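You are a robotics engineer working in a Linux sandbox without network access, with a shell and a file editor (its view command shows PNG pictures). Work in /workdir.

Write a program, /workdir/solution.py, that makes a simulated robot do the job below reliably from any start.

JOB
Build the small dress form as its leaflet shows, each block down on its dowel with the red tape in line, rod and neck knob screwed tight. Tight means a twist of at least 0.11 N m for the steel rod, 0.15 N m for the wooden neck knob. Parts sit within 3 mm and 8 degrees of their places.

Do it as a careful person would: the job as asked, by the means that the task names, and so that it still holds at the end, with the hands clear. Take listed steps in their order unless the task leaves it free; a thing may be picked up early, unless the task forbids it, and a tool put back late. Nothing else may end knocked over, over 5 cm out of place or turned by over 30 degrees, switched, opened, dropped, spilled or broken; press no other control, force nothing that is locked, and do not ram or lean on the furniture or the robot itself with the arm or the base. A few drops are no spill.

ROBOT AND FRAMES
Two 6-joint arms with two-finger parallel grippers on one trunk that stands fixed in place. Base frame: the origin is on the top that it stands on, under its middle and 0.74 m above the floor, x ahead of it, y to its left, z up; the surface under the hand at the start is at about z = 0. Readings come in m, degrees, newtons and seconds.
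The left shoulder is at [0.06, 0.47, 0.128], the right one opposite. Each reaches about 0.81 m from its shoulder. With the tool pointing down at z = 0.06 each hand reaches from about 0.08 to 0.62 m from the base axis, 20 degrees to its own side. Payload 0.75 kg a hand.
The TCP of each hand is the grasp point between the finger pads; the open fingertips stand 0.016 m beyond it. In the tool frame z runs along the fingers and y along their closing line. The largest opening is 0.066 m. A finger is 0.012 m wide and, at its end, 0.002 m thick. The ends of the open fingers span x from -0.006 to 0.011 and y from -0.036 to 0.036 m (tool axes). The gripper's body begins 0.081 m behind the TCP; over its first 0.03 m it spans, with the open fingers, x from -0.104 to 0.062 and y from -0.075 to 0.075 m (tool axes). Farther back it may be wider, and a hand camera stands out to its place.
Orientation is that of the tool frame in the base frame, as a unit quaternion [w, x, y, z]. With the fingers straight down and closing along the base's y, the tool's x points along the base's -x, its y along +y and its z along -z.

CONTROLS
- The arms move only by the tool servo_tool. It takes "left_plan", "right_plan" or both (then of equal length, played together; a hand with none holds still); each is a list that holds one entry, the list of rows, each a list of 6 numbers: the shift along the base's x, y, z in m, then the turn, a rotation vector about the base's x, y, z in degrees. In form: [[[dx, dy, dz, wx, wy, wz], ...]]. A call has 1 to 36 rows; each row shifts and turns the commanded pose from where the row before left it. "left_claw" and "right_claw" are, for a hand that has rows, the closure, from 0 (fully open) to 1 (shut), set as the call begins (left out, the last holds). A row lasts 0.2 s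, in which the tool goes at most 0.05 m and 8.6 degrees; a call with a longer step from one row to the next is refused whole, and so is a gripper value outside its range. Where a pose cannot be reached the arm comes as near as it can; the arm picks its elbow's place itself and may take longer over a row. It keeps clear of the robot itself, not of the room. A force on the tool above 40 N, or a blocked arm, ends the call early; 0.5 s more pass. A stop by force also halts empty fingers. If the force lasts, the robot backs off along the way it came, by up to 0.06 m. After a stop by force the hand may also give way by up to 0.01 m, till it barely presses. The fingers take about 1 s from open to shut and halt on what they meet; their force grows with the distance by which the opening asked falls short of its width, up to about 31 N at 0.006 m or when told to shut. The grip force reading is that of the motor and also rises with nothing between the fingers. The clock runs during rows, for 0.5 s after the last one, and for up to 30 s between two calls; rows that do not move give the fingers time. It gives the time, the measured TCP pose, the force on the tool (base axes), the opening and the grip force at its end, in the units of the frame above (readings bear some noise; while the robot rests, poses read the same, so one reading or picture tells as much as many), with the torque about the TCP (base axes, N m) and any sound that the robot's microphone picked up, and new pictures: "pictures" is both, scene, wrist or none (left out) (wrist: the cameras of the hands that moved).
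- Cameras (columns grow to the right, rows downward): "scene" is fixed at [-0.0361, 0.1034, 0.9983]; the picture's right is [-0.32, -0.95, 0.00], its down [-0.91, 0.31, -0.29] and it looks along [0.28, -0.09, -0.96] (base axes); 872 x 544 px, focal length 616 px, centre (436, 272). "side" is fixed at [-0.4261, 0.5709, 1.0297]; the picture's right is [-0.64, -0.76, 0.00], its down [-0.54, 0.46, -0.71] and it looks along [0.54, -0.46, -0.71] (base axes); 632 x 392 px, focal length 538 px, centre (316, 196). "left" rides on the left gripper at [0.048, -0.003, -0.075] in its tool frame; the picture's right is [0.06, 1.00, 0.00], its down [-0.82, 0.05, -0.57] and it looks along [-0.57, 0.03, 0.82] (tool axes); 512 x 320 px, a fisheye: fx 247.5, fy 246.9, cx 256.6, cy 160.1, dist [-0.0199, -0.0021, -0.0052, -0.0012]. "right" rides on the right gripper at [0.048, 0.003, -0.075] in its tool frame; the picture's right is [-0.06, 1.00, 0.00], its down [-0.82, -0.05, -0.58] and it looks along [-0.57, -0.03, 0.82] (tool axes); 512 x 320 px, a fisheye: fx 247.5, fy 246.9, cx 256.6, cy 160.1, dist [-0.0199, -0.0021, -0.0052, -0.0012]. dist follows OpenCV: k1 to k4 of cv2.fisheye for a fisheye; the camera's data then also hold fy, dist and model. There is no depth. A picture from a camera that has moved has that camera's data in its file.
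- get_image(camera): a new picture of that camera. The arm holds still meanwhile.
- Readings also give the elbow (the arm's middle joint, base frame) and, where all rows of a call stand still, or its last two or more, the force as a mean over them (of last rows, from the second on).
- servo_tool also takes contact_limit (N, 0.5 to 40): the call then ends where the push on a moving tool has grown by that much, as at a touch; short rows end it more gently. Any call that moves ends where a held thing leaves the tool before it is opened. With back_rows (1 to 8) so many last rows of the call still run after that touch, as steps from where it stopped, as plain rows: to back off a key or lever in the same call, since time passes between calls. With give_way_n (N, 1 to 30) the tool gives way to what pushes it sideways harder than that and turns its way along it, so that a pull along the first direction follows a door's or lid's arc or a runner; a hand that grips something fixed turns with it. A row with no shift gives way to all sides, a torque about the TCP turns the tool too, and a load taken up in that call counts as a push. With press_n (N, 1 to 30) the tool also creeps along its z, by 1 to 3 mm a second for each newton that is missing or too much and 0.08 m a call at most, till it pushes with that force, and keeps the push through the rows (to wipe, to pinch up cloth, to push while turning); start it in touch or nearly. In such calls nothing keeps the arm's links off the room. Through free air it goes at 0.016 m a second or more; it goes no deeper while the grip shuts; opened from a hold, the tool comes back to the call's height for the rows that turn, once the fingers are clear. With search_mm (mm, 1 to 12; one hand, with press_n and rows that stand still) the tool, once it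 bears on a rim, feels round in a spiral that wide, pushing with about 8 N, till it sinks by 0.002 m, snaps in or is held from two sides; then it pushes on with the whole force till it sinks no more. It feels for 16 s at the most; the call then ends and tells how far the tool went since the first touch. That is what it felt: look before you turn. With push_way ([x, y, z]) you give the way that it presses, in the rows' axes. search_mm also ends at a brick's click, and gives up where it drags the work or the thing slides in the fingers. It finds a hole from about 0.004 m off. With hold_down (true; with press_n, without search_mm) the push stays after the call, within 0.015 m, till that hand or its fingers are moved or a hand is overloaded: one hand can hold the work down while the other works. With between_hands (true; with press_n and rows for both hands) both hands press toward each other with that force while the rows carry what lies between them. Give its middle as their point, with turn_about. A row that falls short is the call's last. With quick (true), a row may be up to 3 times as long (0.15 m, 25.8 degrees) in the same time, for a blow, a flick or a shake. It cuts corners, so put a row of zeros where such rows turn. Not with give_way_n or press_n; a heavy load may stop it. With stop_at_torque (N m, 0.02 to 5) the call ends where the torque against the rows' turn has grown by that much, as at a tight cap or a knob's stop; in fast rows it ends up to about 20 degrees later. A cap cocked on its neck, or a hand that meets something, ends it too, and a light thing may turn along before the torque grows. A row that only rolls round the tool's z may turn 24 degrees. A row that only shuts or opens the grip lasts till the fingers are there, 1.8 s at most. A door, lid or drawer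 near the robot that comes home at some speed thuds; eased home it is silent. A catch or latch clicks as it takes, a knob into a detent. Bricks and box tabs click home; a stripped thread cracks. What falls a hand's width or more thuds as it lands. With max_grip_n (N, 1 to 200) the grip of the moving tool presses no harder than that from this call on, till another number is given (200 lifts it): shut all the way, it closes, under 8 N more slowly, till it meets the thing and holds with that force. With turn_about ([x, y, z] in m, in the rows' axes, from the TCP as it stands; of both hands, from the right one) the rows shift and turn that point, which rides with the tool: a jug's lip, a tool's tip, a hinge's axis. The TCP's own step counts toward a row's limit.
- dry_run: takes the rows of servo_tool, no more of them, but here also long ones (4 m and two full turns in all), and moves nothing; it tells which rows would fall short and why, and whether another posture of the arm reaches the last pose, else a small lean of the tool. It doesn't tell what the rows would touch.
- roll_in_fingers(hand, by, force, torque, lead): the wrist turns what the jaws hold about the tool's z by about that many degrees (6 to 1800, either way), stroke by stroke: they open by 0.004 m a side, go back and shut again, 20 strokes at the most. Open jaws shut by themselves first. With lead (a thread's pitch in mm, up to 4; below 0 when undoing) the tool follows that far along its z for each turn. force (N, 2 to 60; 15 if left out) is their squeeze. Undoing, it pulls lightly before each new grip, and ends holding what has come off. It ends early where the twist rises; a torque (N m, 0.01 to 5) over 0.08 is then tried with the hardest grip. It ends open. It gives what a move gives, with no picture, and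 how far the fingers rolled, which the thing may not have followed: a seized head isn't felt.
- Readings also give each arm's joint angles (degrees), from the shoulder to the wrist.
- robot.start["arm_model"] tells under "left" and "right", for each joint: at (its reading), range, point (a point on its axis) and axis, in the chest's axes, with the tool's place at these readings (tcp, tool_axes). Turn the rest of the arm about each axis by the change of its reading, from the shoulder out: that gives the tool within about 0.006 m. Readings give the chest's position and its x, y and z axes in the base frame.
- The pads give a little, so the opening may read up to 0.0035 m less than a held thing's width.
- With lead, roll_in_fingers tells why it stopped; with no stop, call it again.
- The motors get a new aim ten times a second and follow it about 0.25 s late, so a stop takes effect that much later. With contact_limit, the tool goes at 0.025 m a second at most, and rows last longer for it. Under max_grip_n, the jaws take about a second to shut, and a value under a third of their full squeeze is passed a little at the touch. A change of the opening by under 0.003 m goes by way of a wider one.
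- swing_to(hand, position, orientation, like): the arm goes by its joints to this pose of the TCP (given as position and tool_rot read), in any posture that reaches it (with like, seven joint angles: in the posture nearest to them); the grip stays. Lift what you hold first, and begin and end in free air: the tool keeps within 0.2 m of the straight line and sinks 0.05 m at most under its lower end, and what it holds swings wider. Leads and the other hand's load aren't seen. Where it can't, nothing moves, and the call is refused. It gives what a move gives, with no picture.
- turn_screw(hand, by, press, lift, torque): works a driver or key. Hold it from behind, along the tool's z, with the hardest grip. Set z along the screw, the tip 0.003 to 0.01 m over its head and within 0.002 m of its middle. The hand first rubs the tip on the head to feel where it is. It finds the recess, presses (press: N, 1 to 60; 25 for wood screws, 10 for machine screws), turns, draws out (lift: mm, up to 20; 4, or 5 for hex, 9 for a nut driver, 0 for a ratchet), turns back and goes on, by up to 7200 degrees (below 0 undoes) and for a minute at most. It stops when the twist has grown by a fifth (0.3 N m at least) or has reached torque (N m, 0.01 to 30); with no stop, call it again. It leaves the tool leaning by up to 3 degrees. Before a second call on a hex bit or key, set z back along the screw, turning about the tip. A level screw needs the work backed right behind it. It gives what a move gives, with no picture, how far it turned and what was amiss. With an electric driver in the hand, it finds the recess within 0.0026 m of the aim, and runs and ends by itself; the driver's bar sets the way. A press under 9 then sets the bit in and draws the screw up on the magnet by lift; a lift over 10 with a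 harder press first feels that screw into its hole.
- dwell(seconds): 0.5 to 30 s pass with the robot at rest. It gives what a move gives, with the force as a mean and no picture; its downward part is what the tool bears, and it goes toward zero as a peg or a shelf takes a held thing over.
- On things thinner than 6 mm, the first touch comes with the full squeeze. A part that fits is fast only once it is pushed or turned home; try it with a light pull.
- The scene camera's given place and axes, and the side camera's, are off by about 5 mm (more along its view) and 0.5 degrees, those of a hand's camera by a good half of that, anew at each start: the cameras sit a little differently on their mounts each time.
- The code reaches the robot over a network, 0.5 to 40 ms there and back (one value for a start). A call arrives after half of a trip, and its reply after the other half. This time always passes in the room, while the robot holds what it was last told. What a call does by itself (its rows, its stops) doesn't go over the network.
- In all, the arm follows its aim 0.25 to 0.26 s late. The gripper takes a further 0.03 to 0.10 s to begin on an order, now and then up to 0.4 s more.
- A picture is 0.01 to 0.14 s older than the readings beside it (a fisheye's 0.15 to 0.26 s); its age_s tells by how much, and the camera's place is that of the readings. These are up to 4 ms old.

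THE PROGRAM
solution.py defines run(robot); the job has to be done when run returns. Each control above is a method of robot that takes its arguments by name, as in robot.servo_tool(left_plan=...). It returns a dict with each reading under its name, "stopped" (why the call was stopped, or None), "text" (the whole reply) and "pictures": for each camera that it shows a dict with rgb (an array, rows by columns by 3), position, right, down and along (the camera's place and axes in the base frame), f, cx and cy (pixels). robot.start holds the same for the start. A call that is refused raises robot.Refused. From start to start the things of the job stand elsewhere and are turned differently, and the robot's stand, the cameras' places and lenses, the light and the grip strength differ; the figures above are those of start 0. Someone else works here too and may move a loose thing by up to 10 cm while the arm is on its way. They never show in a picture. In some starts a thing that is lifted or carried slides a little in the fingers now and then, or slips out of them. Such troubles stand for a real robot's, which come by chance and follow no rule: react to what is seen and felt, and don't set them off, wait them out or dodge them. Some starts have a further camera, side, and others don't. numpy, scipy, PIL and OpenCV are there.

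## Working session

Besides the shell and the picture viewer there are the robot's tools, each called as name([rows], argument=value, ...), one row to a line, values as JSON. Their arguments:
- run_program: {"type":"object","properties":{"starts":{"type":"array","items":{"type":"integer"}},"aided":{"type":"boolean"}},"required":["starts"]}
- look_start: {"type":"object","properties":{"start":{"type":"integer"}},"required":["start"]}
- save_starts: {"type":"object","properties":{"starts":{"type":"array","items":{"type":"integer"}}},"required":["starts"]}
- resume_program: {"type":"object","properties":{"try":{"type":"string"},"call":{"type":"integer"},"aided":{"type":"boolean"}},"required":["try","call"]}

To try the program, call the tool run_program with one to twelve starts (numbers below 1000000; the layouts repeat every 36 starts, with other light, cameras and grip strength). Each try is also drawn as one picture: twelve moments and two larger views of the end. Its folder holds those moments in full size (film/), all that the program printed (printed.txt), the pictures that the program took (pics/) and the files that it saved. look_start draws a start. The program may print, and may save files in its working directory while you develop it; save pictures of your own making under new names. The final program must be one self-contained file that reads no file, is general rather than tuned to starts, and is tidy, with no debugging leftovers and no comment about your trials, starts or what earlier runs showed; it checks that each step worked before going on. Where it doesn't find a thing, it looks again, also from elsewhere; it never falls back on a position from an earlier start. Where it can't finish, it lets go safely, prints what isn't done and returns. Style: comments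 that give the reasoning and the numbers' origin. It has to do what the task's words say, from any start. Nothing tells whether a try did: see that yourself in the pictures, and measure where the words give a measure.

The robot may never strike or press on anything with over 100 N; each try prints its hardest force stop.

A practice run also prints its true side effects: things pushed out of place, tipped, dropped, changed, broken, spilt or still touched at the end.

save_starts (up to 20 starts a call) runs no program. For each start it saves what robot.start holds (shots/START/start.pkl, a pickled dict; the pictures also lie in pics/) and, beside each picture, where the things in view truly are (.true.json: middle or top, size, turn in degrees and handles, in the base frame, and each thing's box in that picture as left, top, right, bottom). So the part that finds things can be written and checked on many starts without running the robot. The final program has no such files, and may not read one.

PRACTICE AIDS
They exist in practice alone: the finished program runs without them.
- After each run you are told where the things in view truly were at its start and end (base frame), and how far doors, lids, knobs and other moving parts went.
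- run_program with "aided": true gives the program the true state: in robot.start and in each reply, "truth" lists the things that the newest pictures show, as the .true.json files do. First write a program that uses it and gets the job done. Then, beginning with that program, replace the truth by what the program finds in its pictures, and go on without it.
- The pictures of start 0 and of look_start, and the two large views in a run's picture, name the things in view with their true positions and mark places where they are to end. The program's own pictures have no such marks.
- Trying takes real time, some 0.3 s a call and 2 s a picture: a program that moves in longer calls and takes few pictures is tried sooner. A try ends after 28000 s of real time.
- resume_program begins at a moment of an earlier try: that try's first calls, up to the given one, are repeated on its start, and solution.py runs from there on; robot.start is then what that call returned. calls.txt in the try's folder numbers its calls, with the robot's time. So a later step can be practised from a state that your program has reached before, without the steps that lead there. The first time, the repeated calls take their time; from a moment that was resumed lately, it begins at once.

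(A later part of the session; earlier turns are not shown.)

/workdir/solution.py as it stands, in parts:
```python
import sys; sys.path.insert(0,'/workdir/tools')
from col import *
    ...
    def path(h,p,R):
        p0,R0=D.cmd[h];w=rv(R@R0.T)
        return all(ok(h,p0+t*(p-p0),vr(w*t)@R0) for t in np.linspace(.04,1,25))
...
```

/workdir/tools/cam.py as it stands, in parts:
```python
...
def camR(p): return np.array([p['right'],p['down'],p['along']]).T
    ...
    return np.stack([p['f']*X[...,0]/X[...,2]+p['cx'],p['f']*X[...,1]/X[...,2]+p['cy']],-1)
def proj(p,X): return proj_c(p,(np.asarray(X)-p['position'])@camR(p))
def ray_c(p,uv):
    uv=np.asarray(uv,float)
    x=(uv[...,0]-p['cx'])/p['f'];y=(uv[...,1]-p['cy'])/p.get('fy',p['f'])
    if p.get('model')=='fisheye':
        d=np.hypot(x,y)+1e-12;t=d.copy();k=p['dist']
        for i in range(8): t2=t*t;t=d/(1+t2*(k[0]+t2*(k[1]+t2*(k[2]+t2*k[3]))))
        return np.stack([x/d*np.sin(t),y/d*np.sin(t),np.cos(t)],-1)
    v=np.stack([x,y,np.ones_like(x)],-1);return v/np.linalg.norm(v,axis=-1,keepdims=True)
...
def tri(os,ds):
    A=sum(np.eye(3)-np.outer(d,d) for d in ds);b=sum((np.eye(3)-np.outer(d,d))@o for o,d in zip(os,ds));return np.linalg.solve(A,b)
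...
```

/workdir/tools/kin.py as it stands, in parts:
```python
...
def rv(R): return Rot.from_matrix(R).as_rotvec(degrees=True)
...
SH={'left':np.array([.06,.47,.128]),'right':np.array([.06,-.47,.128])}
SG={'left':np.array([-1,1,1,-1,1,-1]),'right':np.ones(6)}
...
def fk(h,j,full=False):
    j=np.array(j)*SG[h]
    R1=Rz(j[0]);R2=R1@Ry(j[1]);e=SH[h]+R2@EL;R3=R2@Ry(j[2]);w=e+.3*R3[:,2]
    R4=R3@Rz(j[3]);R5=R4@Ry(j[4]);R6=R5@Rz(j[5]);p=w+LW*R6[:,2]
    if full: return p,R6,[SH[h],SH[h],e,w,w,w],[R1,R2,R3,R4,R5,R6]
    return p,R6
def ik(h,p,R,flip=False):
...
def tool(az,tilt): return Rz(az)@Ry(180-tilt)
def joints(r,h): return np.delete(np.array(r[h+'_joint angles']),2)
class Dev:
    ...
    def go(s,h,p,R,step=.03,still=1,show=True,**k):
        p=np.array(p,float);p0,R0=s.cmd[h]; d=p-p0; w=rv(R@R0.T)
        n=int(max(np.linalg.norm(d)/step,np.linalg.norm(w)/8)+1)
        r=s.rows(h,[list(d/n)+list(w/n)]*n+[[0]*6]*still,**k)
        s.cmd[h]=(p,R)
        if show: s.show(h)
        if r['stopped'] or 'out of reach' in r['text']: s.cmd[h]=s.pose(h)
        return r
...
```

```bash
cd /workdir; cat >> tools/kin.py <<'E'
def watchdog(sec):
    import threading,os,sys
    def die():
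        print('WATCHDOG');sys.stdout.flush();os._exit(1)
    t=threading.Timer(sec,die);t.daemon=True;t.start()
E
cat > tools/ba.py <<'E'
import sys,time; sys.path.insert(0,'/workdir/tools')
from cam import *; from kin import *
import scipy.sparse as sp, scipy.sparse.linalg as spl
run=sys.argv[1]
L=pickle.load(open(run+'/log.pkl','rb'))
P=[d['pictures'][d['cam']] for d in L]
sift=cv2.SIFT_create(1500,contrastThreshold=.02)
masks={}
for h in('left','right'):
    m=np.median([p['rgb'].mean(2) for p,d in zip(P,L) if d['cam']==h],0); sd=np.percentile([p['rgb'].mean(2) for p,d in zip(P,L) if d['cam']==h],85,axis=0)
    masks[h]=cv2.erode((sd>70).astype(np.uint8),np.ones((15,15)))
F=[]
for p,d in zip(P,L):
    k,de=sift.detectAndCompute(cv2.cvtColor(p['rgb'],cv2.COLOR_RGB2GRAY),masks.get(d['cam']))
    uv=np.array([x.pt for x in k])-.25; de=np.sqrt(de/de.sum(1,keepdims=True)); F.append((uv,de,ray_c(p,uv)))
par={}
def find(a):
    while par.setdefault(a,a)!=a: a=par[a]
    return a
for i in range(len(P)):
  for j in range(i):
    S=F[i][1]@F[j][1].T; o=np.argpartition(-S,1,axis=1)[:,:2]; n=np.arange(len(S)); d1=2-2*S[n,o[:,0]];d2=2-2*S[n,o[:,1]]
    g=(d1<.6*d2)&(S.argmax(0)[o[:,0]]==n); a=n[g];b=o[g,0]
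    if len(a)<15: continue
    ra=F[i][2][a];rb=F[j][2][b]
    E,m=cv2.findEssentialMat(ra[:,:2]/ra[:,2:],rb[:,:2]/rb[:,2:],np.eye(3),cv2.RANSAC,.99,.004,200)
    if m is None or m.sum()<12: continue
    for x,y in zip(a[m.ravel()>0],b[m.ravel()>0]): par[find((i,x))]=find((j,y))
tr={}
for k in list(par): tr.setdefault(find(k),[]).append(k)
tr=[t for t in tr.values() if len(t)>=3 and len({i for i,_ in t})>=.9*len(t)]
R0=np.array([camR(p) for p in P]);R0=Rot.from_matrix(R0).as_matrix();C0=np.array([p['position'] for p in P])
X=[];ci=[];pi=[];ob=[]
for t in tr:
    ds=[R0[i]@F[i][2][k] for i,k in t]; x=tri([C0[i] for i,k in t],ds)
    if not(0<x[0]<.8 and abs(x[1])<.9 and -.08<x[2]<.7) or min(np.linalg.norm(x-C0[i]) for i,k in t)<.1: continue
    for i,k in t: ci.append(i);pi.append(len(X));ob.append(F[i][2][k])
    X.append(x)
X=np.array(X);ci=np.array(ci);pi=np.array(pi);ob=np.array(ob)
R=R0.copy();C=C0.copy();n=len(P)
def hat(v):
    H=np.zeros(v.shape[:-1]+(3,3));H[...,0,1]=-v[...,2];H[...,0,2]=v[...,1];H[...,1,2]=-v[...,0];return H-np.swapaxes(H,-1,-2)
for it,sc in enumerate([30]*3+[10]*4+[3]*5+[1]*8+[.6]*5):
    v=X[pi]-C[ci];dn=np.linalg.norm(v,axis=1);u=v/dn[:,None];o=np.einsum('nij,nj->ni',R[ci],ob)
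    r=(u-o)*247;e=np.linalg.norm(r,axis=1);w=1/np.sqrt(1+(e/sc)**2)/sc
    JX=(np.eye(3)-u[:,:,None]*u[:,None])/dn[:,None,None]*247
    J=np.concatenate([-JX,hat(o)*247,JX],2)*w[:,None,None]
    cols=np.c_[ci[:,None]*6+np.arange(6),n*6+pi[:,None]*3+np.arange(3)]
    A=sp.csr_matrix((J.ravel(),(np.repeat(np.arange(3*len(ci)),9),np.repeat(cols,3,0).ravel())),shape=(3*len(ci),6*n+3*len(X)))
    pw=np.tile([1/.02**2]*3+[1/.1**2]*3,(n,1));pw[-1]=[1/.005**2]*3+[1/.008**2]*3
    pr=np.c_[C-C0,Rot.from_matrix(R@R0.transpose(0,2,1)).as_rotvec()]
    H=A.T@A+sp.diags(np.r_[pw.ravel(),np.full(3*len(X),3000.)])
    d=-spl.spsolve(H.tocsc(),A.T@(r*w[:,None]).ravel()+np.r_[(pw*pr).ravel(),np.zeros(3*len(X))],permc_spec='MMD_AT_PLUS_A')
    dc=d[:6*n].reshape(n,6);C+=dc[:,:3];R=Rot.from_rotvec(dc[:,3:]).as_matrix()@R;X+=d[6*n:].reshape(-1,3)
print(len(X),len(ci),'median px',np.median(e),(e<1).mean())
cnt=np.bincount(ci[e<1],minlength=n)
g=e<1.2
pickle.dump(dict(R=R,C=C,R0=R0,C0=C0,cnt=cnt,X=X,ci=ci[g],pi=pi[g],ob=ob[g],L=[{k:v for k,v in d.items() if k!='pictures'} for d in L]),open(run+'/ba.pkl','wb'))
for i in list(range(0,n,5))+[n-1]: print(i,L[i]['cam'],cnt[i],((C-C0)[i]*1000).round(1),rv(R[i]@R0[i].T).round(1),joints(L[i],L[i]['cam']) if i<n-1 else '')
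E
(timeout 400 python3 tools/ba.py runs/006_start0 > v/ba0.txt &  timeout 400 python3 tools/ba.py runs/006_start20 > v/ba1.txt; wait); cat v/ba0.txt v/ba1.txt
```

```text
1557 12072 median px 0.31035346497749605 0.8188369781312127
0 right 59 [ 1.6 -3.9  2.5] [1.  3.4 1.1] [69.6 42.4 43.7  1.8 88.2 -4.9]
5 right 221 [1.4 1.9 2.9] [1.2 2.6 1.5] [ 62.8  -5.   85.8 -10.9  81.5  61.7]
10 right 254 [ 5.3 -2.9 -2.3] [-1.3  2.9  0. ] [ 85.3   9.4  85.2 -43.2  67.2  72.2]
15 right 230 [ 3.2 -1.   1.6] [-0.1  2.5  0.1] [ 71.    9.8  82.1 -30.6  47.9  43. ]
20 right 258 [ 4.9 -2.9 -1.3] [-0.7  3.1  0.7] [ 78.5  21.3  65.9 -34.5  75.5  64.9]
25 right 32 [ 2.4 -0.1  7.4] [ 3.5  2.1 -0.2] [40.3 11.1 95.1  3.7 81.5 34.9]
30 right 253 [ 3.2 -1.1  1.2] [0.3 3.1 0.4] [ 72.5   7.8  85.9 -20.2  70.1  53.6]
35 right 201 [2.4 0.1 0.2] [-0.3  3.1  0.4] [ 80.3   0.7  92.4 -19.   72.3  55.6]
40 left 155 [ 2.2 -5.2  2.5] [ 0.3 -1.5 -1.8] [ 66.7 -15.9 111.7  -4.3  74.4  23.1]
45 left 126 [ 2.4 -2.4  3. ] [ 0.6 -1.1 -1.7] [ 81.9 -11.8 112.9 -24.7  78.8  83.8]
50 left 146 [ 1.3 -1.4  2.8] [ 0.5 -2.6 -1. ] [64.6  7.3 80.5  6.7 45.6 39.4]
55 left 118 [-0.2 -3.7  3.4] [ 0.4 -1.5 -1.7] [48.9 -1.4 99.7 -3.6 67.4 15.6]
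60 left 187 [ 3.6 -1.6  6.6] [ 1.1 -2.1 -1. ] [ 84.5  17.2  89.1 -51.3  52.2  77.9]
65 left 78 [ 4.  -4.8  3. ] [ 0.1 -1.7 -1.9] [ 75.    1.  111.   -6.   59.4  32.6]
70 left 80 [-0.6 -3.   5.4] [-0.2 -1.1 -1.8] [51.  25.7 66.2  0.9 94.7  1.3]
72 scene 234 [-0.6 -3.1 -6.3] [-0.3 -0.5  0.3] 
1300 9923 median px 0.35459767378171336 0.8007658974100574
0 right 165 [-8.4 -7.6  1.4] [-1.9 -2.6 -0.7] [67.6 -9.6 89.8  5.3 64.9 -3.7]
5 right 39 [-9.9  2.2  4.1] [-2.9 -2.  -1.5] [ 51.   -0.8  80.3 -10.   94.4  53.2]
10 right 39 [-4.1  0.4  8.7] [-1.7 -3.   0.7] [ 75.6  -6.1 109.8  -7.3  74.3  65.6]
15 right 37 [-10.3  -2.6   7.1] [-3.1 -2.6  0. ] [ 51.9 -10.5 104.7   2.4  81.3 -25.6]
20 right 128 [-10.5  -7.2   0.2] [-2.5 -2.1 -0.2] [ 57.8  -9.   92.5  13.3  58.3 -20.3]
25 right 141 [-11.3  -0.4   6.4] [-1.3 -3.4 -0.5] [ 72.7   8.4  85.8 -21.2  70.4  54.5]
30 right 86 [-15.    0.4   6.8] [-2.3 -3.1  0. ] [ 61.5  27.6  72.  -10.9  70.   55.5]
35 right 90 [-9.9 -1.4  2.5] [-1.9 -2.4  1.6] [ 69.6 -32.2 142.1   8.6  34.7  29.2]
40 left 140 [-9.  -3.3  5.3] [-1.3  2.6 -0.1] [49.9  4.7 76.4 -6.3 91.1 37.3]
45 left 42 [-8. -5.  8.] [-1.1  3.   1.3] [ 5.640e+01 -1.100e+00  1.092e+02  1.000e-01  8.100e+01  2.320e+01]
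50 left 141 [-6.7 -1.5  3.9] [-0.1  2.7  0.8] [ 70.2   7.7  83.1 -24.   56.8  39.6]
55 left 109 [-6.4 -0.9  4.9] [-0.1  2.7  0.4] [69.9 17.7 72.8 -6.6 43.9  9.4]
60 left 188 [-5.7  0.7  4.5] [-0.1  2.9 -0.2] [ 75.4  17.9  57.  -19.7  99.4  69.1]
65 left 184 [-4.3  1.7  5.5] [0.2 3.  0.9] [ 80.5  21.1  72.6 -30.1  78.7  75.8]
70 left 162 [-5.3  1.2  5.2] [0.  3.1 0.5] [ 76.9  24.5  61.7 -28.8  94.7  56.7]
72 scene 175 [  9.8  -2.3 -15. ] [ 0.8 -0.1 -0.1] 
```

```bash
cd /workdir; cat > tools/kfit.py <<'E'
import sys; sys.path.insert(0,'/workdir/tools')
from cam import *; from kin import *
from scipy.optimize import least_squares
np.set_printoptions(suppress=True,linewidth=200,precision=2)
def axes(h,j):
    p,R,P,Rs=fk(h,j,True); A=np.array([Rs[0][:,2],Rs[1][:,1],Rs[2][:,1],Rs[3][:,2],Rs[4][:,1],Rs[5][:,2]])
    P=np.array(P)
    ms=[(1,.79,P[1]+.68*(P[2]-P[1])),(2,.32,P[2]+.105*Rs[2][:,2]),(3,.41,P[2]+.25*Rs[2][:,2]),(4,.115,P[3]+.047*R[:,2]),(5,.6,p+R@[-.024,0,-.09])]
    tau=np.array([sum(m*A[k]@np.cross(c-P[k],[0,0,-9.81]) for l,m,c in ms if l>=k) for k in range(6)])
    return A,P,tau,p,R
if __name__=='__main__':
 for run in sys.argv[1:]:
  B=pickle.load(open(run+'/ba.pkl','rb'));L=B['L']
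  for h in('right','left'):
    idx=[i for i,d in enumerate(L) if d['cam']==h and B['cnt'][i]>70]
    rows={k:[] for k in('g','off','mount','sag','play','dir','gain')};y=[]
    for i in idx:
        j=joints(L[i],h);A,P,tau,p,R=axes(h,j);c=B['C0'][i]
        J=np.r_[np.cross(A,c-P).T*17.45,A.T]
        y.append(np.r_[(B['C'][i]-c)*1000,rv(B['R'][i]@B['R0'][i].T)])
        o=c-[.3,0,0]
        G=np.zeros((6,7));G[:3,:3]=np.eye(3);G[3:,3:6]=np.eye(3);G[:3,3:6]=np.cross(np.eye(3),o).T*17.45;G[:3,6]=o*10
        M=np.zeros((6,6));M[:3,:3]=R;M[3:,3:]=R
        jc=ik(h,*L[i]['cmd'])
        for k,v in dict(g=G,off=J,mount=M,sag=J*tau,play=J*np.tanh(tau/.03),dir=J*np.sign((jc-j)*SG[h]),gain=J*(j*SG[h]-np.array([60,0,90,0,70,0])*SG[h])/57).items(): rows[k].append(v)
    y=np.array(y);W=np.array([1/.7]*3+[1/.15]*3)
    pri=dict(g=[5,5,5,.5,.5,.5,1],off=[2]*6,mount=[3,3,3,.35,.35,.35],sag=[1]*6,play=[.5]*6,dir=[.5]*6,gain=[1]*6)
    print(run,h,len(idx))
    for ks in(('g','off','mount'),('g','off','mount','sag'),('g','off','mount','sag','play'),('g','off','mount','sag','play','dir'),('g','off','mount','sag','play','dir','gain')):
        A=np.concatenate([np.array(rows[k]) for k in ks],2);s=np.concatenate([pri[k] for k in ks])
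        Aw=(A*W[:,None]).reshape(-1,len(s));x=np.linalg.solve(Aw.T@Aw+np.diag(1/s**2),Aw.T@(y*W).ravel())
        print('  ',ks[-1],(y-A@x).std(0))
        if ks[-1]=='dir':
            o=0
            for k in ks: print('       ',k,x[o:o+len(pri[k])]);o+=len(pri[k])
E
python3 tools/kfit.py runs/006_start0 runs/006_start20
```

```text
runs/006_start0 right 26
   mount [0.52 0.53 0.32 0.06 0.09 0.08]
   sag [0.53 0.54 0.31 0.07 0.07 0.08]
   play [0.54 0.55 0.31 0.07 0.07 0.08]
   dir [0.54 0.51 0.32 0.07 0.07 0.08]
        g [ 3.02 -7.66 11.52 -0.51 -1.08  0.48 -1.48]
        off [-1.45  0.18  0.29  4.68 -0.12 -1.65]
        mount [-2.31  3.43  4.22 -0.19  0.01 -0.09]
        sag [ 0.    0.   -0.08 -0.37  0.01 -0.09]
        play [ 0.    0.01  0.02  0.02 -0.04 -0.01]
        dir [ 0.02 -0.01 -0.01  0.01  0.03  0.03]
   gain [0.53 0.49 0.31 0.07 0.07 0.08]
runs/006_start0 left 32
   mount [0.29 0.3  0.45 0.04 0.07 0.05]
   sag [0.3  0.3  0.43 0.04 0.07 0.05]
   play [0.3  0.31 0.43 0.04 0.07 0.05]
   dir [0.3  0.3  0.43 0.04 0.07 0.04]
        g [ 0.21 -5.11  8.19 -0.4  -0.68  0.2  -1.36]
        off [ 0.06 -0.24 -0.25  0.41  0.05  2.09]
        mount [-1.78  0.94  0.27 -0.3   0.05  0.05]
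        sag [ 0.   -0.    0.11 -0.13 -0.11  0.07]
        play [ 0.   -0.02 -0.02 -0.01  0.01  0.03]
        dir [-0.01 -0.   -0.01  0.    0.    0.01]
   gain [0.29 0.28 0.42 0.05 0.07 0.04]
runs/006_start20 right 25
   mount [0.45 0.44 0.43 0.06 0.09 0.06]
   sag [0.45 0.45 0.44 0.05 0.07 0.06]
   play [0.45 0.45 0.44 0.05 0.07 0.06]
   dir [0.45 0.45 0.41 0.05 0.07 0.06]
        g [-6.8  -0.58  0.94  0.17  0.45 -0.44 -1.67]
        off [ 1.51 -0.25 -0.54 -4.35  1.61  1.47]
        mount [ 3.83  2.3  -5.62  0.18  0.01  0.02]
        sag [ 0.   -0.01  0.01 -0.38 -0.1   0.07]
        play [ 0.   -0.02 -0.03  0.03 -0.01 -0.07]
        dir [-0.01  0.    0.02 -0.01 -0.01  0.04]
   gain [0.44 0.43 0.39 0.05 0.07 0.06]
runs/006_start20 left 32
   mount [0.44 0.37 0.43 0.06 0.08 0.05]
   sag [0.44 0.37 0.4  0.05 0.08 0.05]
   play [0.44 0.37 0.4  0.05 0.08 0.05]
   dir [0.43 0.37 0.38 0.05 0.08 0.05]
        g [-5.29  1.25  6.33  0.4   0.19  0.4  -1.59]
        off [ 0.28 -0.72 -0.15 -2.74  0.8   0.34]
        mount [-1.31  0.09  2.18  0.12  0.06  0.01]
        sag [ 0.    0.02  0.1  -0.06 -0.08 -0.12]
        play [ 0.   -0.05 -0.01  0.02 -0.05  0.01]
        dir [-0.   -0.   -0.01 -0.01 -0.01 -0.02]
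   gain [0.43 0.35 0.36 0.05 0.08 0.05]
```

```bash
cd /workdir
cat > solution.py <<'E'
import sys; sys.path.insert(0,'/workdir/tools')
from kin import *
def run(robot):
    watchdog(400); sys.stdout=open('out.txt','w')
    D=Dev(robot); h='left'; out=[]
    def jgo(js,tag):
        rows=[]
        for j in js:
            p,R=fk(h,j);p0,R0=D.cmd[h];rows.append(list(p-p0)+list(rv(R@R0.T)));D.cmd[h]=(p,R)
        r=D.rows(h,rows); out.append((tag,js[-1].copy(),{k:v for k,v in r.items() if k!='pictures'}))
    for p,R in (([.3,.15,.3],tool(-50,50)),([.3,.1,.12],tool(-50,0))):
        D.go(h,p,R); j0=ik(h,*D.cmd[h]); d=np.array([.5,.4,.6,.7,.7,1.])
        pat=np.array([1,1,-1,1,1,1])
        for a in list(np.arange(0,3.01,.3))+list(np.arange(2.7,-1.51,-.3)): jgo([j0+a*d*pat],'step')
        for i in range(3): jgo([j0-1.5*d*pat]*10,'wait')
        for a in(5,-5,5,-5): jgo(list(np.linspace(out[-1][1],j0+a*d*pat,7)[1:]),'big')
        for a in(5,-5): jgo(list(np.linspace(out[-1][1],j0+a*d*pat,25)[1:]),'slow')
        for sg in(1,-1,1):
            jgo([j0+sg*(-1)**i*a*d*pat for i,a in enumerate(np.linspace(2,0,14))],'dither')
            jgo([j0+sg*(-1)**(i//2)*a*d*pat for i,a in enumerate(np.linspace(2,0,28))],'dither2')
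    pickle.dump(out,open('log.pkl','wb'))
E
sed -i 's/^def run(robot):/def run(robot):/' solution.py
```

```text
(no output)
```

run_program(starts=[20,2])

```text
start 20: the program crashed; ended at 47 s after 37 calls; force stops 0; side effects: none; picture: runs/007_start20/film.png
truly, at the start (base frame, m): dress form foot middle [0.285, 0.05, 0.017], turned 26.0 degrees; turned wooden riser middle [0.258, -0.145, 0.028], turned -76.0 degrees; hip block middle [0.376, 0.245, 0.035], turned -84.0 degrees; high hip block middle [0.207, 0.346, 0.032], turned -73.0 degrees; waist block middle [0.205, 0.245, 0.034], turned -78.0 degrees; bust block middle [0.385, 0.394, 0.039], turned 73.0 degrees; shoulder block middle [0.289, 0.243, 0.031], turned -87.0 degrees; neck piece middle [0.159, -0.078, 0.009], turned 48.0 degrees; steel rod middle [0.36, -0.215, 0.149], turned 90.0 degrees; wooden neck knob middle [0.137, -0.179, 0.015], turned 176.0 degrees; block board middle [0.29, 0.305, 0.006], turned -90.0 degrees; orange t-shirt middle [0.543, -0.294, 0.029], its own corners (two of the hem, then the upper outer ends) [[0.523, -0.342, 0.002], [0.529, -0.276, 0.001], [0.523, -0.208, 0.001], [0.581, -0.359, 0.001]], the middle of its top edge [0.558, -0.239, 0.022], 20% lying open; green t-shirt middle [0.533, 0.404, 0.029], its own corners (two of the hem, then the upper outer ends) [[0.553, 0.452, 0.002], [0.547, 0.386, 0.001], [0.553, 0.318, 0.001], [0.495, 0.469, 0.001]], the middle of its top edge [0.518, 0.349, 0.022], 20% lying open; dress form leaflet middle [0.527, 0.036, 0.133], turned -89.0 degrees; stem board middle [0.29, -0.165, 0.012], turned -90.0 degrees; purple shorts middle [0.365, 0.684, 0.022], its own corners (two of the hem, then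 the upper outer ends) [[0.342, 0.628, 0.002], [0.347, 0.737, 0.001], [0.37, 0.731, 0.015], [0.392, 0.723, 0.001]], the middle of its top edge [0.349, 0.77, 0.024], 29% lying open
truly, at the end (base frame, m): dress form foot middle [0.285, 0.05, 0.017], turned 26.0 degrees; turned wooden riser middle [0.258, -0.145, 0.028], turned -76.0 degrees; hip block middle [0.376, 0.245, 0.035], turned -84.0 degrees; high hip block middle [0.207, 0.346, 0.032], turned -73.0 degrees; waist block middle [0.205, 0.245, 0.034], turned -78.0 degrees; bust block middle [0.385, 0.394, 0.039], turned 73.0 degrees; shoulder block middle [0.289, 0.243, 0.031], turned -87.0 degrees; neck piece middle [0.159, -0.078, 0.009], turned 48.0 degrees; steel rod middle [0.36, -0.215, 0.149], turned 90.0 degrees; wooden neck knob middle [0.137, -0.179, 0.015], turned 176.0 degrees; orange t-shirt middle [0.543, -0.294, 0.029], its own corners (two of the hem, then the upper outer ends) [[0.523, -0.342, 0.002], [0.529, -0.276, 0.001], [0.523, -0.208, 0.001], [0.581, -0.359, 0.001]], the middle of its top edge [0.558, -0.239, 0.022], 20% lying open; block board middle [0.29, 0.305, 0.006], turned -90.0 degrees; dress form leaflet middle [0.527, 0.036, 0.133], turned -89.0 degrees; stem board middle [0.29, -0.165, 0.012], turned -90.0 degrees; green t-shirt middle [0.533, 0.404, 0.029], its own corners (two of the hem, then the upper outer ends) [[0.553, 0.452, 0.002], [0.547, 0.386, 0.001], [0.553, 0.318, 0.001], [0.495, 0.469, 0.001]], the middle of its top edge [0.518, 0.349, 0.022], 20% lying open
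Traceback (most recent call last):
  File "solution.py", line 19, in run
    jgo([j0+sg*(-1)**i*a*d*pat for i,a in enumerate(np.linspace(2,0,14))],'dither')
    ~~~^^^^^^^^^^^^^^^^^^^^^^^^^^^^^^^^^^^^^^^^^^^^^^^^^^^^^^^^^^^^^^^^^^^^^^^^^^^^
  File "solution.py", line 10, in jgo
    r=D.rows(h,rows); out.append((tag,js[-1].copy(),{k:v for k,v in r.items() if k!='pictures'}))
  File "/workdir/tools/kin.py", line 42, in rows
    s.last=s.r.servo_tool(**{h+'_plan':[[[float(x) for x in r] for r in rows]]},**k); return s.last
           ~~~~~~~~~~~~~~^^^^^^^^^^^^^^^^^^^^^^^^^^^^^^^^^^^^^^^^^^^^^^^^^^^^^^^^^^^
Refused: row 1 steps farther than a row can; nothing moved

start 2: the program crashed; ended at 47 s after 37 calls; force stops 0; side effects: none; picture: runs/007_start2/film.png
truly, at the start (base frame, m): dress form foot middle [0.139, 0.084, 0.017], turned -93.0 degrees; turned wooden riser middle [0.31, 0.096, 0.016], turned -30.0 degrees; hip block middle [0.326, 0.245, 0.035], turned -84.0 degrees; high hip block middle [0.185, 0.363, 0.032], turned -140.0 degrees; waist block middle [0.071, 0.291, 0.022], turned 57.0 degrees; bust block middle [0.332, 0.4, 0.039], turned 109.0 degrees; shoulder block middle [0.192, 0.251, 0.031], turned -169.0 degrees; neck piece middle [0.163, -0.137, 0.021], turned 106.0 degrees; steel rod middle [0.31, -0.215, 0.149], turned 90.0 degrees; wooden neck knob middle [0.125, -0.051, 0.015], turned 156.0 degrees; orange t-shirt middle [0.493, -0.294, 0.029], its own corners (two of the hem, then the upper outer ends) [[0.473, -0.342, 0.002], [0.479, -0.276, 0.001], [0.473, -0.208, 0.001], [0.531, -0.359, 0.001]], the middle of its top edge [0.508, -0.239, 0.022], 20% lying open; green t-shirt middle [0.483, 0.404, 0.029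], its own corners (two of the hem, then the upper outer ends) [[0.503, 0.452, 0.002], [0.497, 0.386, 0.001], [0.503, 0.318, 0.001], [0.445, 0.469, 0.001]], the middle of its top edge [0.468, 0.349, 0.022], 20% lying open; block board middle [0.24, 0.305, 0.006], turned -90.0 degrees; purple shorts middle [0.315, 0.684, 0.022], its own corners (two of the hem, then the upper outer ends) [[0.292, 0.628, 0.002], [0.297, 0.737, 0.001], [0.32, 0.731, 0.015], [0.342, 0.723, 0.001]], the middle of its top edge [0.299, 0.77, 0.024], 29% lying open; stem board middle [0.24, -0.165, 0.012], turned -90.0 degrees; dress form leaflet middle [0.475, 0.055, 0.133], turned -90.0 degrees
truly, at the end (base frame, m): dress form foot middle [0.139, 0.084, 0.017], turned -93.0 degrees; turned wooden riser middle [0.31, 0.096, 0.016], turned -30.0 degrees; hip block middle [0.326, 0.245, 0.035], turned -84.0 degrees; high hip block middle [0.185, 0.363, 0.032], turned -140.0 degrees; waist block middle [0.071, 0.291, 0.022], turned 57.0 degrees; bust block middle [0.332, 0.4, 0.039], turned 109.0 degrees; shoulder block middle [0.192, 0.251, 0.031], turned -169.0 degrees; neck piece middle [0.163, -0.137, 0.021], turned 106.0 degrees; steel rod middle [0.31, -0.215, 0.149], turned 90.0 degrees; wooden neck knob middle [0.125, -0.051, 0.015], turned 156.0 degrees; orange t-shirt middle [0.493, -0.294, 0.029], its own corners (two of the hem, then the upper outer ends) [[0.473, -0.342, 0.002], [0.479, -0.276, 0.001], [0.473, -0.208, 0.001], [0.531, -0.359, 0.001]], the middle of its top edge [0.508, -0.239, 0.022], 20% lying open; dress form leaflet middle [0.475, 0.055, 0.133], turned -90.0 degrees; block board middle [0.24, 0.305, 0.006], turned -90.0 degrees; thread stand base middle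 [0.375, 0.055, 0.638], turned -90.0 degrees; green t-shirt middle [0.483, 0.404, 0.029], its own corners (two of the hem, then the upper outer ends) [[0.503, 0.452, 0.002], [0.497, 0.386, 0.001], [0.503, 0.318, 0.001], [0.445, 0.469, 0.001]], the middle of its top edge [0.468, 0.349, 0.022], 20% lying open; stem board middle [0.24, -0.165, 0.012], turned -90.0 degrees
Traceback (most recent call last):
  File "solution.py", line 19, in run
    jgo([j0+sg*(-1)**i*a*d*pat for i,a in enumerate(np.linspace(2,0,14))],'dither')
    ~~~^^^^^^^^^^^^^^^^^^^^^^^^^^^^^^^^^^^^^^^^^^^^^^^^^^^^^^^^^^^^^^^^^^^^^^^^^^^^
  File "solution.py", line 10, in jgo
    r=D.rows(h,rows); out.append((tag,js[-1].copy(),{k:v for k,v in r.items() if k!='pictures'}))
  File "/workdir/tools/kin.py", line 42, in rows
    s.last=s.r.servo_tool(**{h+'_plan':[[[float(x) for x in r] for r in rows]]},**k); return s.last
           ~~~~~~~~~~~~~~^^^^^^^^^^^^^^^^^^^^^^^^^^^^^^^^^^^^^^^^^^^^^^^^^^^^^^^^^^^
Refused: row 1 steps farther than a row can; nothing moved
```

```bash
cd /workdir; cat >> tools/kin.py <<'E'
def fine(r,h):
    j=joints(r,h);p,R=fk(h,j);J=np.array([fk(h,j+.01*e)[0]-p for e in np.eye(6)]).T*100
    A=np.r_[J/1e-4,np.eye(6)/.03];b=np.r_[(np.array(r[h+'_position'])-p)/1e-4,np.zeros(6)]
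    return j+np.linalg.lstsq(A,b,rcond=None)[0]
E
python3 - <<'E'
import sys; sys.path.insert(0,'tools')
from kin import *; from kfit import axes
import glob
for n,f in enumerate(sorted(glob.glob('runs/007*/log.pkl'))):
    L=pickle.load(open(f,'rb'));print(f);j0=L[0][1]
    for i,(tag,jc,r) in enumerate(L):
        if tag=='step' and (n or i>30): continue
        if n and tag in('wait',): continue
        j=fine(r,'left');A,P,tau,p,R=axes('left',j);t=(np.cross(A,p-P)@r['left_contact_force']+A@r['left_moment'])*SG['left']
        print(tag,(j-j0) if tag=='step' else '',jc-j,t if tag in('big','slow') else '')
E
```

```text
(no output)
```

```bash
cd /workdir; sed -i "s/for a in(5,-5): jgo(list(np.linspace(out\[-1\]\[1\],j0+a\*d\*pat,25)/for a in(5,0): jgo(list(np.linspace(out[-1][1],j0+a*d*pat,25)/" solution.py; grep -n "5,0" solution.py
```

```text
17:        for a in(5,0): jgo(list(np.linspace(out[-1][1],j0+a*d*pat,25)[1:]),'slow')
```

run_program(starts=[20], aided=true)

```text
start 20: the program ran to its end; ended at 150 s after 84 calls; force stops 0; side effects: none; picture: runs/008_start20/film.png
truly, at the start (base frame, m): dress form foot middle [0.285, 0.05, 0.017], turned 26.0 degrees; turned wooden riser middle [0.258, -0.145, 0.028], turned -76.0 degrees; hip block middle [0.376, 0.245, 0.035], turned -84.0 degrees; high hip block middle [0.207, 0.346, 0.032], turned -73.0 degrees; waist block middle [0.205, 0.245, 0.034], turned -78.0 degrees; bust block middle [0.385, 0.394, 0.039], turned 73.0 degrees; shoulder block middle [0.289, 0.243, 0.031], turned -87.0 degrees; neck piece middle [0.159, -0.078, 0.009], turned 48.0 degrees; steel rod middle [0.36, -0.215, 0.149], turned 90.0 degrees; wooden neck knob middle [0.137, -0.179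, 0.015], turned 176.0 degrees; block board middle [0.29, 0.305, 0.006], turned -90.0 degrees; orange t-shirt middle [0.543, -0.294, 0.029], its own corners (two of the hem, then the upper outer ends) [[0.523, -0.342, 0.002], [0.529, -0.276, 0.001], [0.523, -0.208, 0.001], [0.581, -0.359, 0.001]], the middle of its top edge [0.558, -0.239, 0.022], 20% lying open; green t-shirt middle [0.533, 0.404, 0.029], its own corners (two of the hem, then the upper outer ends) [[0.553, 0.452, 0.002], [0.547, 0.386, 0.001], [0.553, 0.318, 0.001], [0.495, 0.469, 0.001]], the middle of its top edge [0.518, 0.349, 0.022], 20% lying open; dress form leaflet middle [0.527, 0.036, 0.133], turned -89.0 degrees; stem board middle [0.29, -0.165, 0.012], turned -90.0 degrees; purple shorts middle [0.365, 0.684, 0.022], its own corners (two of the hem, then the upper outer ends) [[0.342, 0.628, 0.002], [0.347, 0.737, 0.001], [0.37, 0.731, 0.015], [0.392, 0.723, 0.001]], the middle of its top edge [0.349, 0.77, 0.024], 29% lying open
truly, at the end (base frame, m): dress form foot middle [0.285, 0.05, 0.017], turned 26.0 degrees; turned wooden riser middle [0.258, -0.145, 0.028], turned -76.0 degrees; hip block middle [0.376, 0.245, 0.035], turned -84.0 degrees; high hip block middle [0.207, 0.346, 0.032], turned -73.0 degrees; waist block middle [0.205, 0.245, 0.034], turned -78.0 degrees; bust block middle [0.385, 0.394, 0.039], turned 73.0 degrees; shoulder block middle [0.289, 0.243, 0.031], turned -87.0 degrees; neck piece middle [0.159, -0.078, 0.009], turned 48.0 degrees; steel rod middle [0.36, -0.215, 0.149], turned 90.0 degrees; wooden neck knob middle [0.137, -0.179, 0.015], turned 176.0 degrees; block board middle [0.29, 0.305, 0.006], turned -90.0 degrees; dress form leaflet middle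 [0.527, 0.036, 0.133], turned -89.0 degrees; orange t-shirt middle [0.543, -0.294, 0.029], its own corners (two of the hem, then the upper outer ends) [[0.523, -0.342, 0.002], [0.529, -0.276, 0.001], [0.523, -0.208, 0.001], [0.581, -0.359, 0.001]], the middle of its top edge [0.558, -0.239, 0.022], 20% lying open; stem board middle [0.29, -0.165, 0.012], turned -90.0 degrees; green t-shirt middle [0.533, 0.404, 0.029], its own corners (two of the hem, then the upper outer ends) [[0.553, 0.452, 0.002], [0.547, 0.386, 0.001], [0.553, 0.318, 0.001], [0.495, 0.469, 0.001]], the middle of its top edge [0.518, 0.349, 0.022], 20% lying open
```

```bash
cd /workdir; python3 - <<'E'
import sys; sys.path.insert(0,'tools')
from kin import *; from kfit import axes
import glob
for n,f in enumerate(sorted(glob.glob('runs/008*/log.pkl'))):
    L=pickle.load(open(f,'rb'));print(f);j0=L[0][1]
    for i,(tag,jc,r) in enumerate(L):
        if tag in('step','wait') and (n or i>30): continue
        j=fine(r,'left');A,P,tau,p,R=axes('left',j);t=(np.cross(A,p-P)@r['left_contact_force']+A@r['left_moment'])*SG['left']
        print(tag,jc-j,t if tag in('big','slow') else '')
for f in('006_start0','006_start20'):
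    L=pickle.load(open(f'runs/{f}/ba.pkl','rb'))['L']
    for h in SH:
        S=[d for d in L if d['cam']==h];jc=np.array([ik(h,*d['cmd']) for d in S]);j=np.array([fine(d,h) for d in S]);s=np.sign(np.diff(jc,axis=0));e=(jc-j)[1:]
        print(f,h,np.median(e*s,0),np.array([np.median(e[s[:,k]>0,k])/2+np.median(e[s[:,k]<0,k])/2 for k in range(6)]))
E
```

```text
runs/008_start20/log.pkl
step [ 0.57 -0.62  0.2  -0.83 -0.31  0.58] 
step [ 0.54 -0.51  0.   -0.71  0.19  0.78] 
step [ 0.59 -0.38 -0.23 -0.9   0.22  1.28] 
step [ 0.6  -0.28 -0.36 -0.6   0.11  1.18] 
step [ 0.51 -0.13 -0.54 -0.31  0.31  0.78] 
step [ 0.58 -0.03 -0.71 -1.39  0.23  1.48] 
step [ 0.73  0.09 -0.87 -0.98  0.45  1.58] 
step [ 0.68  0.1  -0.71 -0.97  0.19  1.28] 
step [ 0.59  0.12 -0.7  -0.64  0.29  1.28] 
step [ 0.58  0.09 -0.72 -0.75  0.3   1.08] 
step [ 0.66  0.05 -0.68 -0.83  0.3   1.18] 
step [ 0.44 -0.05 -0.49 -0.73 -0.01  0.58] 
step [ 0.29 -0.19 -0.25 -1.14 -0.13  0.88] 
step [ 0.13 -0.32 -0.04 -0.85 -0.02  0.78] 
step [-0.   -0.44  0.04 -0.86  0.16  0.58] 
step [ 0.04 -0.56  0.21 -1.07 -0.35  0.78] 
step [ 0.2  -0.66  0.34 -1.28 -0.23  1.08] 
step [ 0.1  -0.63  0.11 -1.3   0.04  0.98] 
step [ 0.25 -0.57  0.1  -1.51  0.14  1.28] 
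step [ 0.1  -0.69  0.25 -1.22 -0.09  1.18] 
step [ 0.27 -0.64  0.28 -1.63 -0.06  1.58] 
step [ 0.3  -0.7   0.29 -1.14 -0.1   1.28] 
step [ 0.14 -0.68  0.34 -1.16 -0.34  0.78] 
step [ 0.03 -0.72  0.24 -1.26 -0.13  0.68] 
step [ 0.05 -0.71  0.26 -1.27 -0.13  0.98] 
step [ 0.13 -0.84  0.4  -1.38 -0.06  1.08] 
wait [ 0.14 -0.78  0.31 -1.37 -0.04  1.08] 
wait [ 0.18 -0.75  0.25 -1.39 -0.03  1.08] 
wait [ 0.21 -0.72  0.19 -1.38  0.03  1.08] 
big [ 0.79  0.24 -1.02 -1.02  0.39  1.38] [-0.36 -0.07  0.54 -0.17  0.33 -0.04]
big [ 0.38 -0.75  0.43 -2.02 -0.29  1.78] [ 0.06  0.18 -0.45  0.01 -0.32  0.02]
big [ 0.51  0.14 -0.76 -0.51  0.22  0.98] [ 0.06  0.35  1.02  0.01  0.51 -0.04]
big [ 0.09 -0.76  0.48 -1.52 -0.42  1.18] [ 0.15 -0.05 -0.7   0.08 -0.37  0.04]
slow [ 0.45  0.13 -0.55 -0.33 -0.07  0.58] [-0.09  0.21  0.79 -0.09  0.4  -0.06]
slow [ 0.48 -0.62  0.36 -1.62 -0.28  1.78] [-0.64 -0.07 -0.71 -0.26 -0.36 -0.04]
dither [ 0.43 -0.3  -0.08 -1.54 -0.11  1.48] 
dither2 [ 0.64 -0.22 -0.05 -1.34 -0.18  1.18] 
dither [ 0.68 -0.12 -0.06 -1.82 -0.09  1.88] 
dither2 [ 0.65 -0.31  0.04 -1.13 -0.19  1.28] 
dither [ 0.7  -0.34 -0.07 -1.42 -0.09  1.48] 
dither2 [ 0.88 -0.25 -0.01 -2.12  0.09  2.08] 
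big [ 0.69  0.51 -1.05 -0.17  0.31  0.73] [ 0.07  0.08  0.8  -0.02  0.5  -0.05]
big [ 0.31 -1.05  0.25 -0.81 -0.3   0.43] [-0.18  0.1  -0.6  -0.04 -0.48  0.  ]
big [ 0.85  0.45 -1.11 -0.29  0.33  0.93] [ 0.37  0.68  1.22  0.08  0.58 -0.05]
big [ 0.28 -0.86  0.02 -0.78 -0.02  0.03] [ 0.19  0.01 -0.94  0.12 -0.68  0.07]
slow [ 0.66  0.43 -0.95  0.01  0.11  0.63] [-0.28  0.22  1.02 -0.18  0.64 -0.05]
slow [ 0.1  -0.9  -0.03 -0.51 -0.07  0.03] [ 0.32 -0.15 -0.79  0.15 -0.5   0.01]
dither [ 0.36 -0.58 -0.46 -0.39  0.    0.43] 
dither2 [ 0.41 -0.16 -0.61 -0.21  0.23  0.33] 
dither [ 0.53 -0.15 -0.55 -0.3   0.29  0.43] 
dither2 [ 0.44 -0.18 -0.53 -0.39  0.13  0.73] 
dither [ 0.53 -0.19 -0.54 -0.4   0.12  0.53] 
dither2 [ 0.39 -0.09 -0.65 -0.22  0.12  0.53] 
006_start0 left [ 0.03  0.24  0.36 -0.14 -0.05  0.  ] [-0.05 -0.15 -0.05 -0.61 -0.28  0.45]
006_start0 right [-0.14  0.59  0.47 -0.09  0.04  0.21] [ 0.04  0.32 -0.61 -0.59 -0.21  0.4 ]
006_start20 left [ 0.13  0.29  0.35 -0.09  0.02  0.04] [-0.12 -0.29 -0.06 -0.2  -0.11  0.32]
006_start20 right [-0.08  0.29 -0.03 -0.29 -0.01 -0.06] [-0.34  0.04 -0.82  0.72  0.16 -0.27]
```

```bash
cd /workdir; python3 - <<'E'
import sys; sys.path.insert(0,'tools')
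from kin import *; from kfit import axes
np.set_printoptions(precision=1)
L=pickle.load(open('runs/008_start20/log.pkl','rb'));print(L[0][1],L[-1][1])
for i,(tag,jc,r) in enumerate(L):
    if tag=='step' and i<30: continue
    p,R=fk('left',jc)
    print(tag,(np.array(r['left_position'])-p)*1000,rv(fk('left',fine(r,'left'))[1]@R.T),'|',np.round(jc-fine(r,'left'),2)[:3]*100)
E
```

```text
[ 55.1 -21.1 111.3  -6.   40.1   7.9] [57.  18.2 86.2 -0.  75.6  7. ]
wait [ 0.2 -3.5 -3.4] [ 0.2  0.8 -0.5] | [ 14. -78.  31.]
wait [ 0.2 -3.3 -3.6] [ 0.2  0.8 -0.5] | [ 18. -75.  25.]
wait [ 0.2 -2.9 -3.8] [ 0.2  0.8 -0.5] | [ 21. -72.  19.]
big [ 1.4  3.5 -5.4] [ 0.4  0.2 -0.2] | [  79.   24. -102.]
big [ 0.4 -2.8 -3.1] [ 0.2  1.  -0.6] | [ 38. -75.  43.]
big [ 1.2  2.6 -4.4] [ 0.5  0.1 -0.2] | [ 51.  14. -76.]
big [-0.4 -3.3 -3. ] [ 0.3  1.  -0.5] | [  9. -76.  48.]
slow [ 1.   2.7 -3.6] [0.5 0.2 0.1] | [ 45.  13. -55.]
slow [ 1.  -1.7 -2.5] [ 0.4  0.6 -0.6] | [ 48. -62.  36.]
dither [-0.2 -0.5 -3.3] [ 0.2  0.7 -0.5] | [ 43. -30.  -8.]
dither2 [ 1.2  0.8 -2.7] [ 0.2  0.7 -0.1] | [ 64. -22.  -5.]
dither [ 0.5  0.5 -1.9] [ 0.1  0.5 -0.5] | [ 68. -12.  -6.]
dither2 [ 1.9  0.8 -2.6] [ 0.4  0.4 -0.2] | [ 65. -31.   4.]
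dither [ 1.8  0.6 -3.4] [ 0.3  0.6 -0.2] | [ 70. -34.  -7.]
dither2 [ 1.6  0.2 -2. ] [-0.1  0.6 -0.5] | [ 88. -25.  -1.]
step [ 1.6  5.4 -1.1] [0.  0.4 0.4] | [ 70.  46. -93.]
step [ 1.1  5.2 -1. ] [0.1 0.2 0. ] | [  54.   55. -103.]
step [ 2.4  6.1 -0.8] [ 0.2  0.1 -0. ] | [  70.   56. -100.]
step [ 1.8  6.2 -0.8] [0.4 0.4 0.2] | [ 71.  41. -78.]
step [ 1.9  5.4 -1.5] [0.1 0.4 0.1] | [ 71.  39. -88.]
step [ 3.   6.  -1.7] [0.1 0.4 0. ] | [ 86.  34. -85.]
step [ 1.9  5.7 -1.6] [0.2 0.3 0.3] | [ 66.  41. -96.]
step [ 1.9  5.4 -1. ] [0.2 0.1 0.1] | [ 57.  51. -98.]
step [ 1.4  5.2 -1.2] [-0.1  0.4  0.2] | [  71.   56. -110.]
step [ 2.3  5.6 -1.3] [-0.   0.3 -0. ] | [  75.   52. -106.]
step [ 2.4  5.3 -1.1] [0.1 0.1 0.3] | [  66.   51. -101.]
step [ 0.8  4.2 -1.1] [0.1 0.4 0.5] | [ 51.  36. -78.]
step [-0.2  3.4 -1. ] [0.2 0.5 0.5] | [ 35.  23. -57.]
step [-1.7  2.3 -0.9] [0.2 0.7 0.4] | [ 21.  11. -38.]
step [-1.5  0.2 -1. ] [-0.2  0.7  0. ] | [ 16.   0. -22.]
step [-0.7 -0.4 -1.1] [-0.2  0.5  0.2] | [ 15. -13.  -4.]
step [-1.4 -0.  -3.6] [-0.1  0.7  0.3] | [ 13. -22. -36.]
step [-1.7 -0.3 -3.5] [0.  0.8 0.4] | [  9. -33. -18.]
step [-1.5 -0.1 -3.7] [0.2 0.9 0.1] | [ 13. -46.  -2.]
step [-0.7  0.  -4.5] [0.4 0.6 0.2] | [  6. -57.  -2.]
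step [-0.9  0.3 -5.6] [0.4 0.9 0.3] | [ 14. -69.  -6.]
step [-1.6 -0.2 -6.3] [0.4 0.8 0. ] | [  2. -70. -18.]
step [-0.9  0.1 -6.4] [0.3 1.1 0.3] | [ 23. -79.  -7.]
step [-1.5 -0.3 -7.2] [ 0.3  1.  -0. ] | [ 12. -84. -16.]
step [-1.5 -0.1 -6.7] [0.2 1.  0.1] | [ 15. -67. -29.]
step [-0.9 -0.  -6.6] [0.2 1.1 0.3] | [ 27. -77. -13.]
wait [-0.8  0.3 -6.6] [0.2 1.1 0.3] | [ 30. -73. -19.]
wait [-0.7  0.5 -6.7] [0.2 1.1 0.3] | [ 34. -69. -26.]
wait [-0.7  0.7 -6.6] [0.2 1.1 0.3] | [ 35. -65. -31.]
big [ 2.3  5.6 -1.3] [0.1 0.3 0. ] | [  69.   51. -105.]
big [-0.3 -0.  -7. ] [0.5 1.3 0.1] | [  31. -105.   25.]
big [ 2.9  6.1 -2. ] [0.1 0.4 0. ] | [  85.   45. -111.]
big [-0.4  0.1 -6.7] [0.3 1.1 0.5] | [ 28. -86.   2.]
slow [ 2.5  6.  -1.4] [0.3 0.2 0. ] | [ 66.  43. -95.]
slow [-1.1 -0.1 -7.1] [0.6 1.  0.2] | [ 10. -90.  -3.]
dither [ 0.   2.8 -6.8] [0.7 0.9 0. ] | [ 36. -58. -46.]
dither2 [ 0.9  3.1 -4.3] [0.3 0.5 0.1] | [ 41. -16. -61.]
dither [ 1.6  3.1 -3.9] [0.2 0.5 0.2] | [ 53. -15. -55.]
dither2 [ 0.6  2.9 -4.1] [ 0.3  0.6 -0.2] | [ 44. -18. -53.]
dither [ 1.1  3.3 -4.2] [0.3 0.7 0.1] | [ 53. -19. -54.]
dither2 [ 0.4  3.5 -4. ] [ 0.4  0.5 -0.1] | [ 39.  -9. -65.]
```

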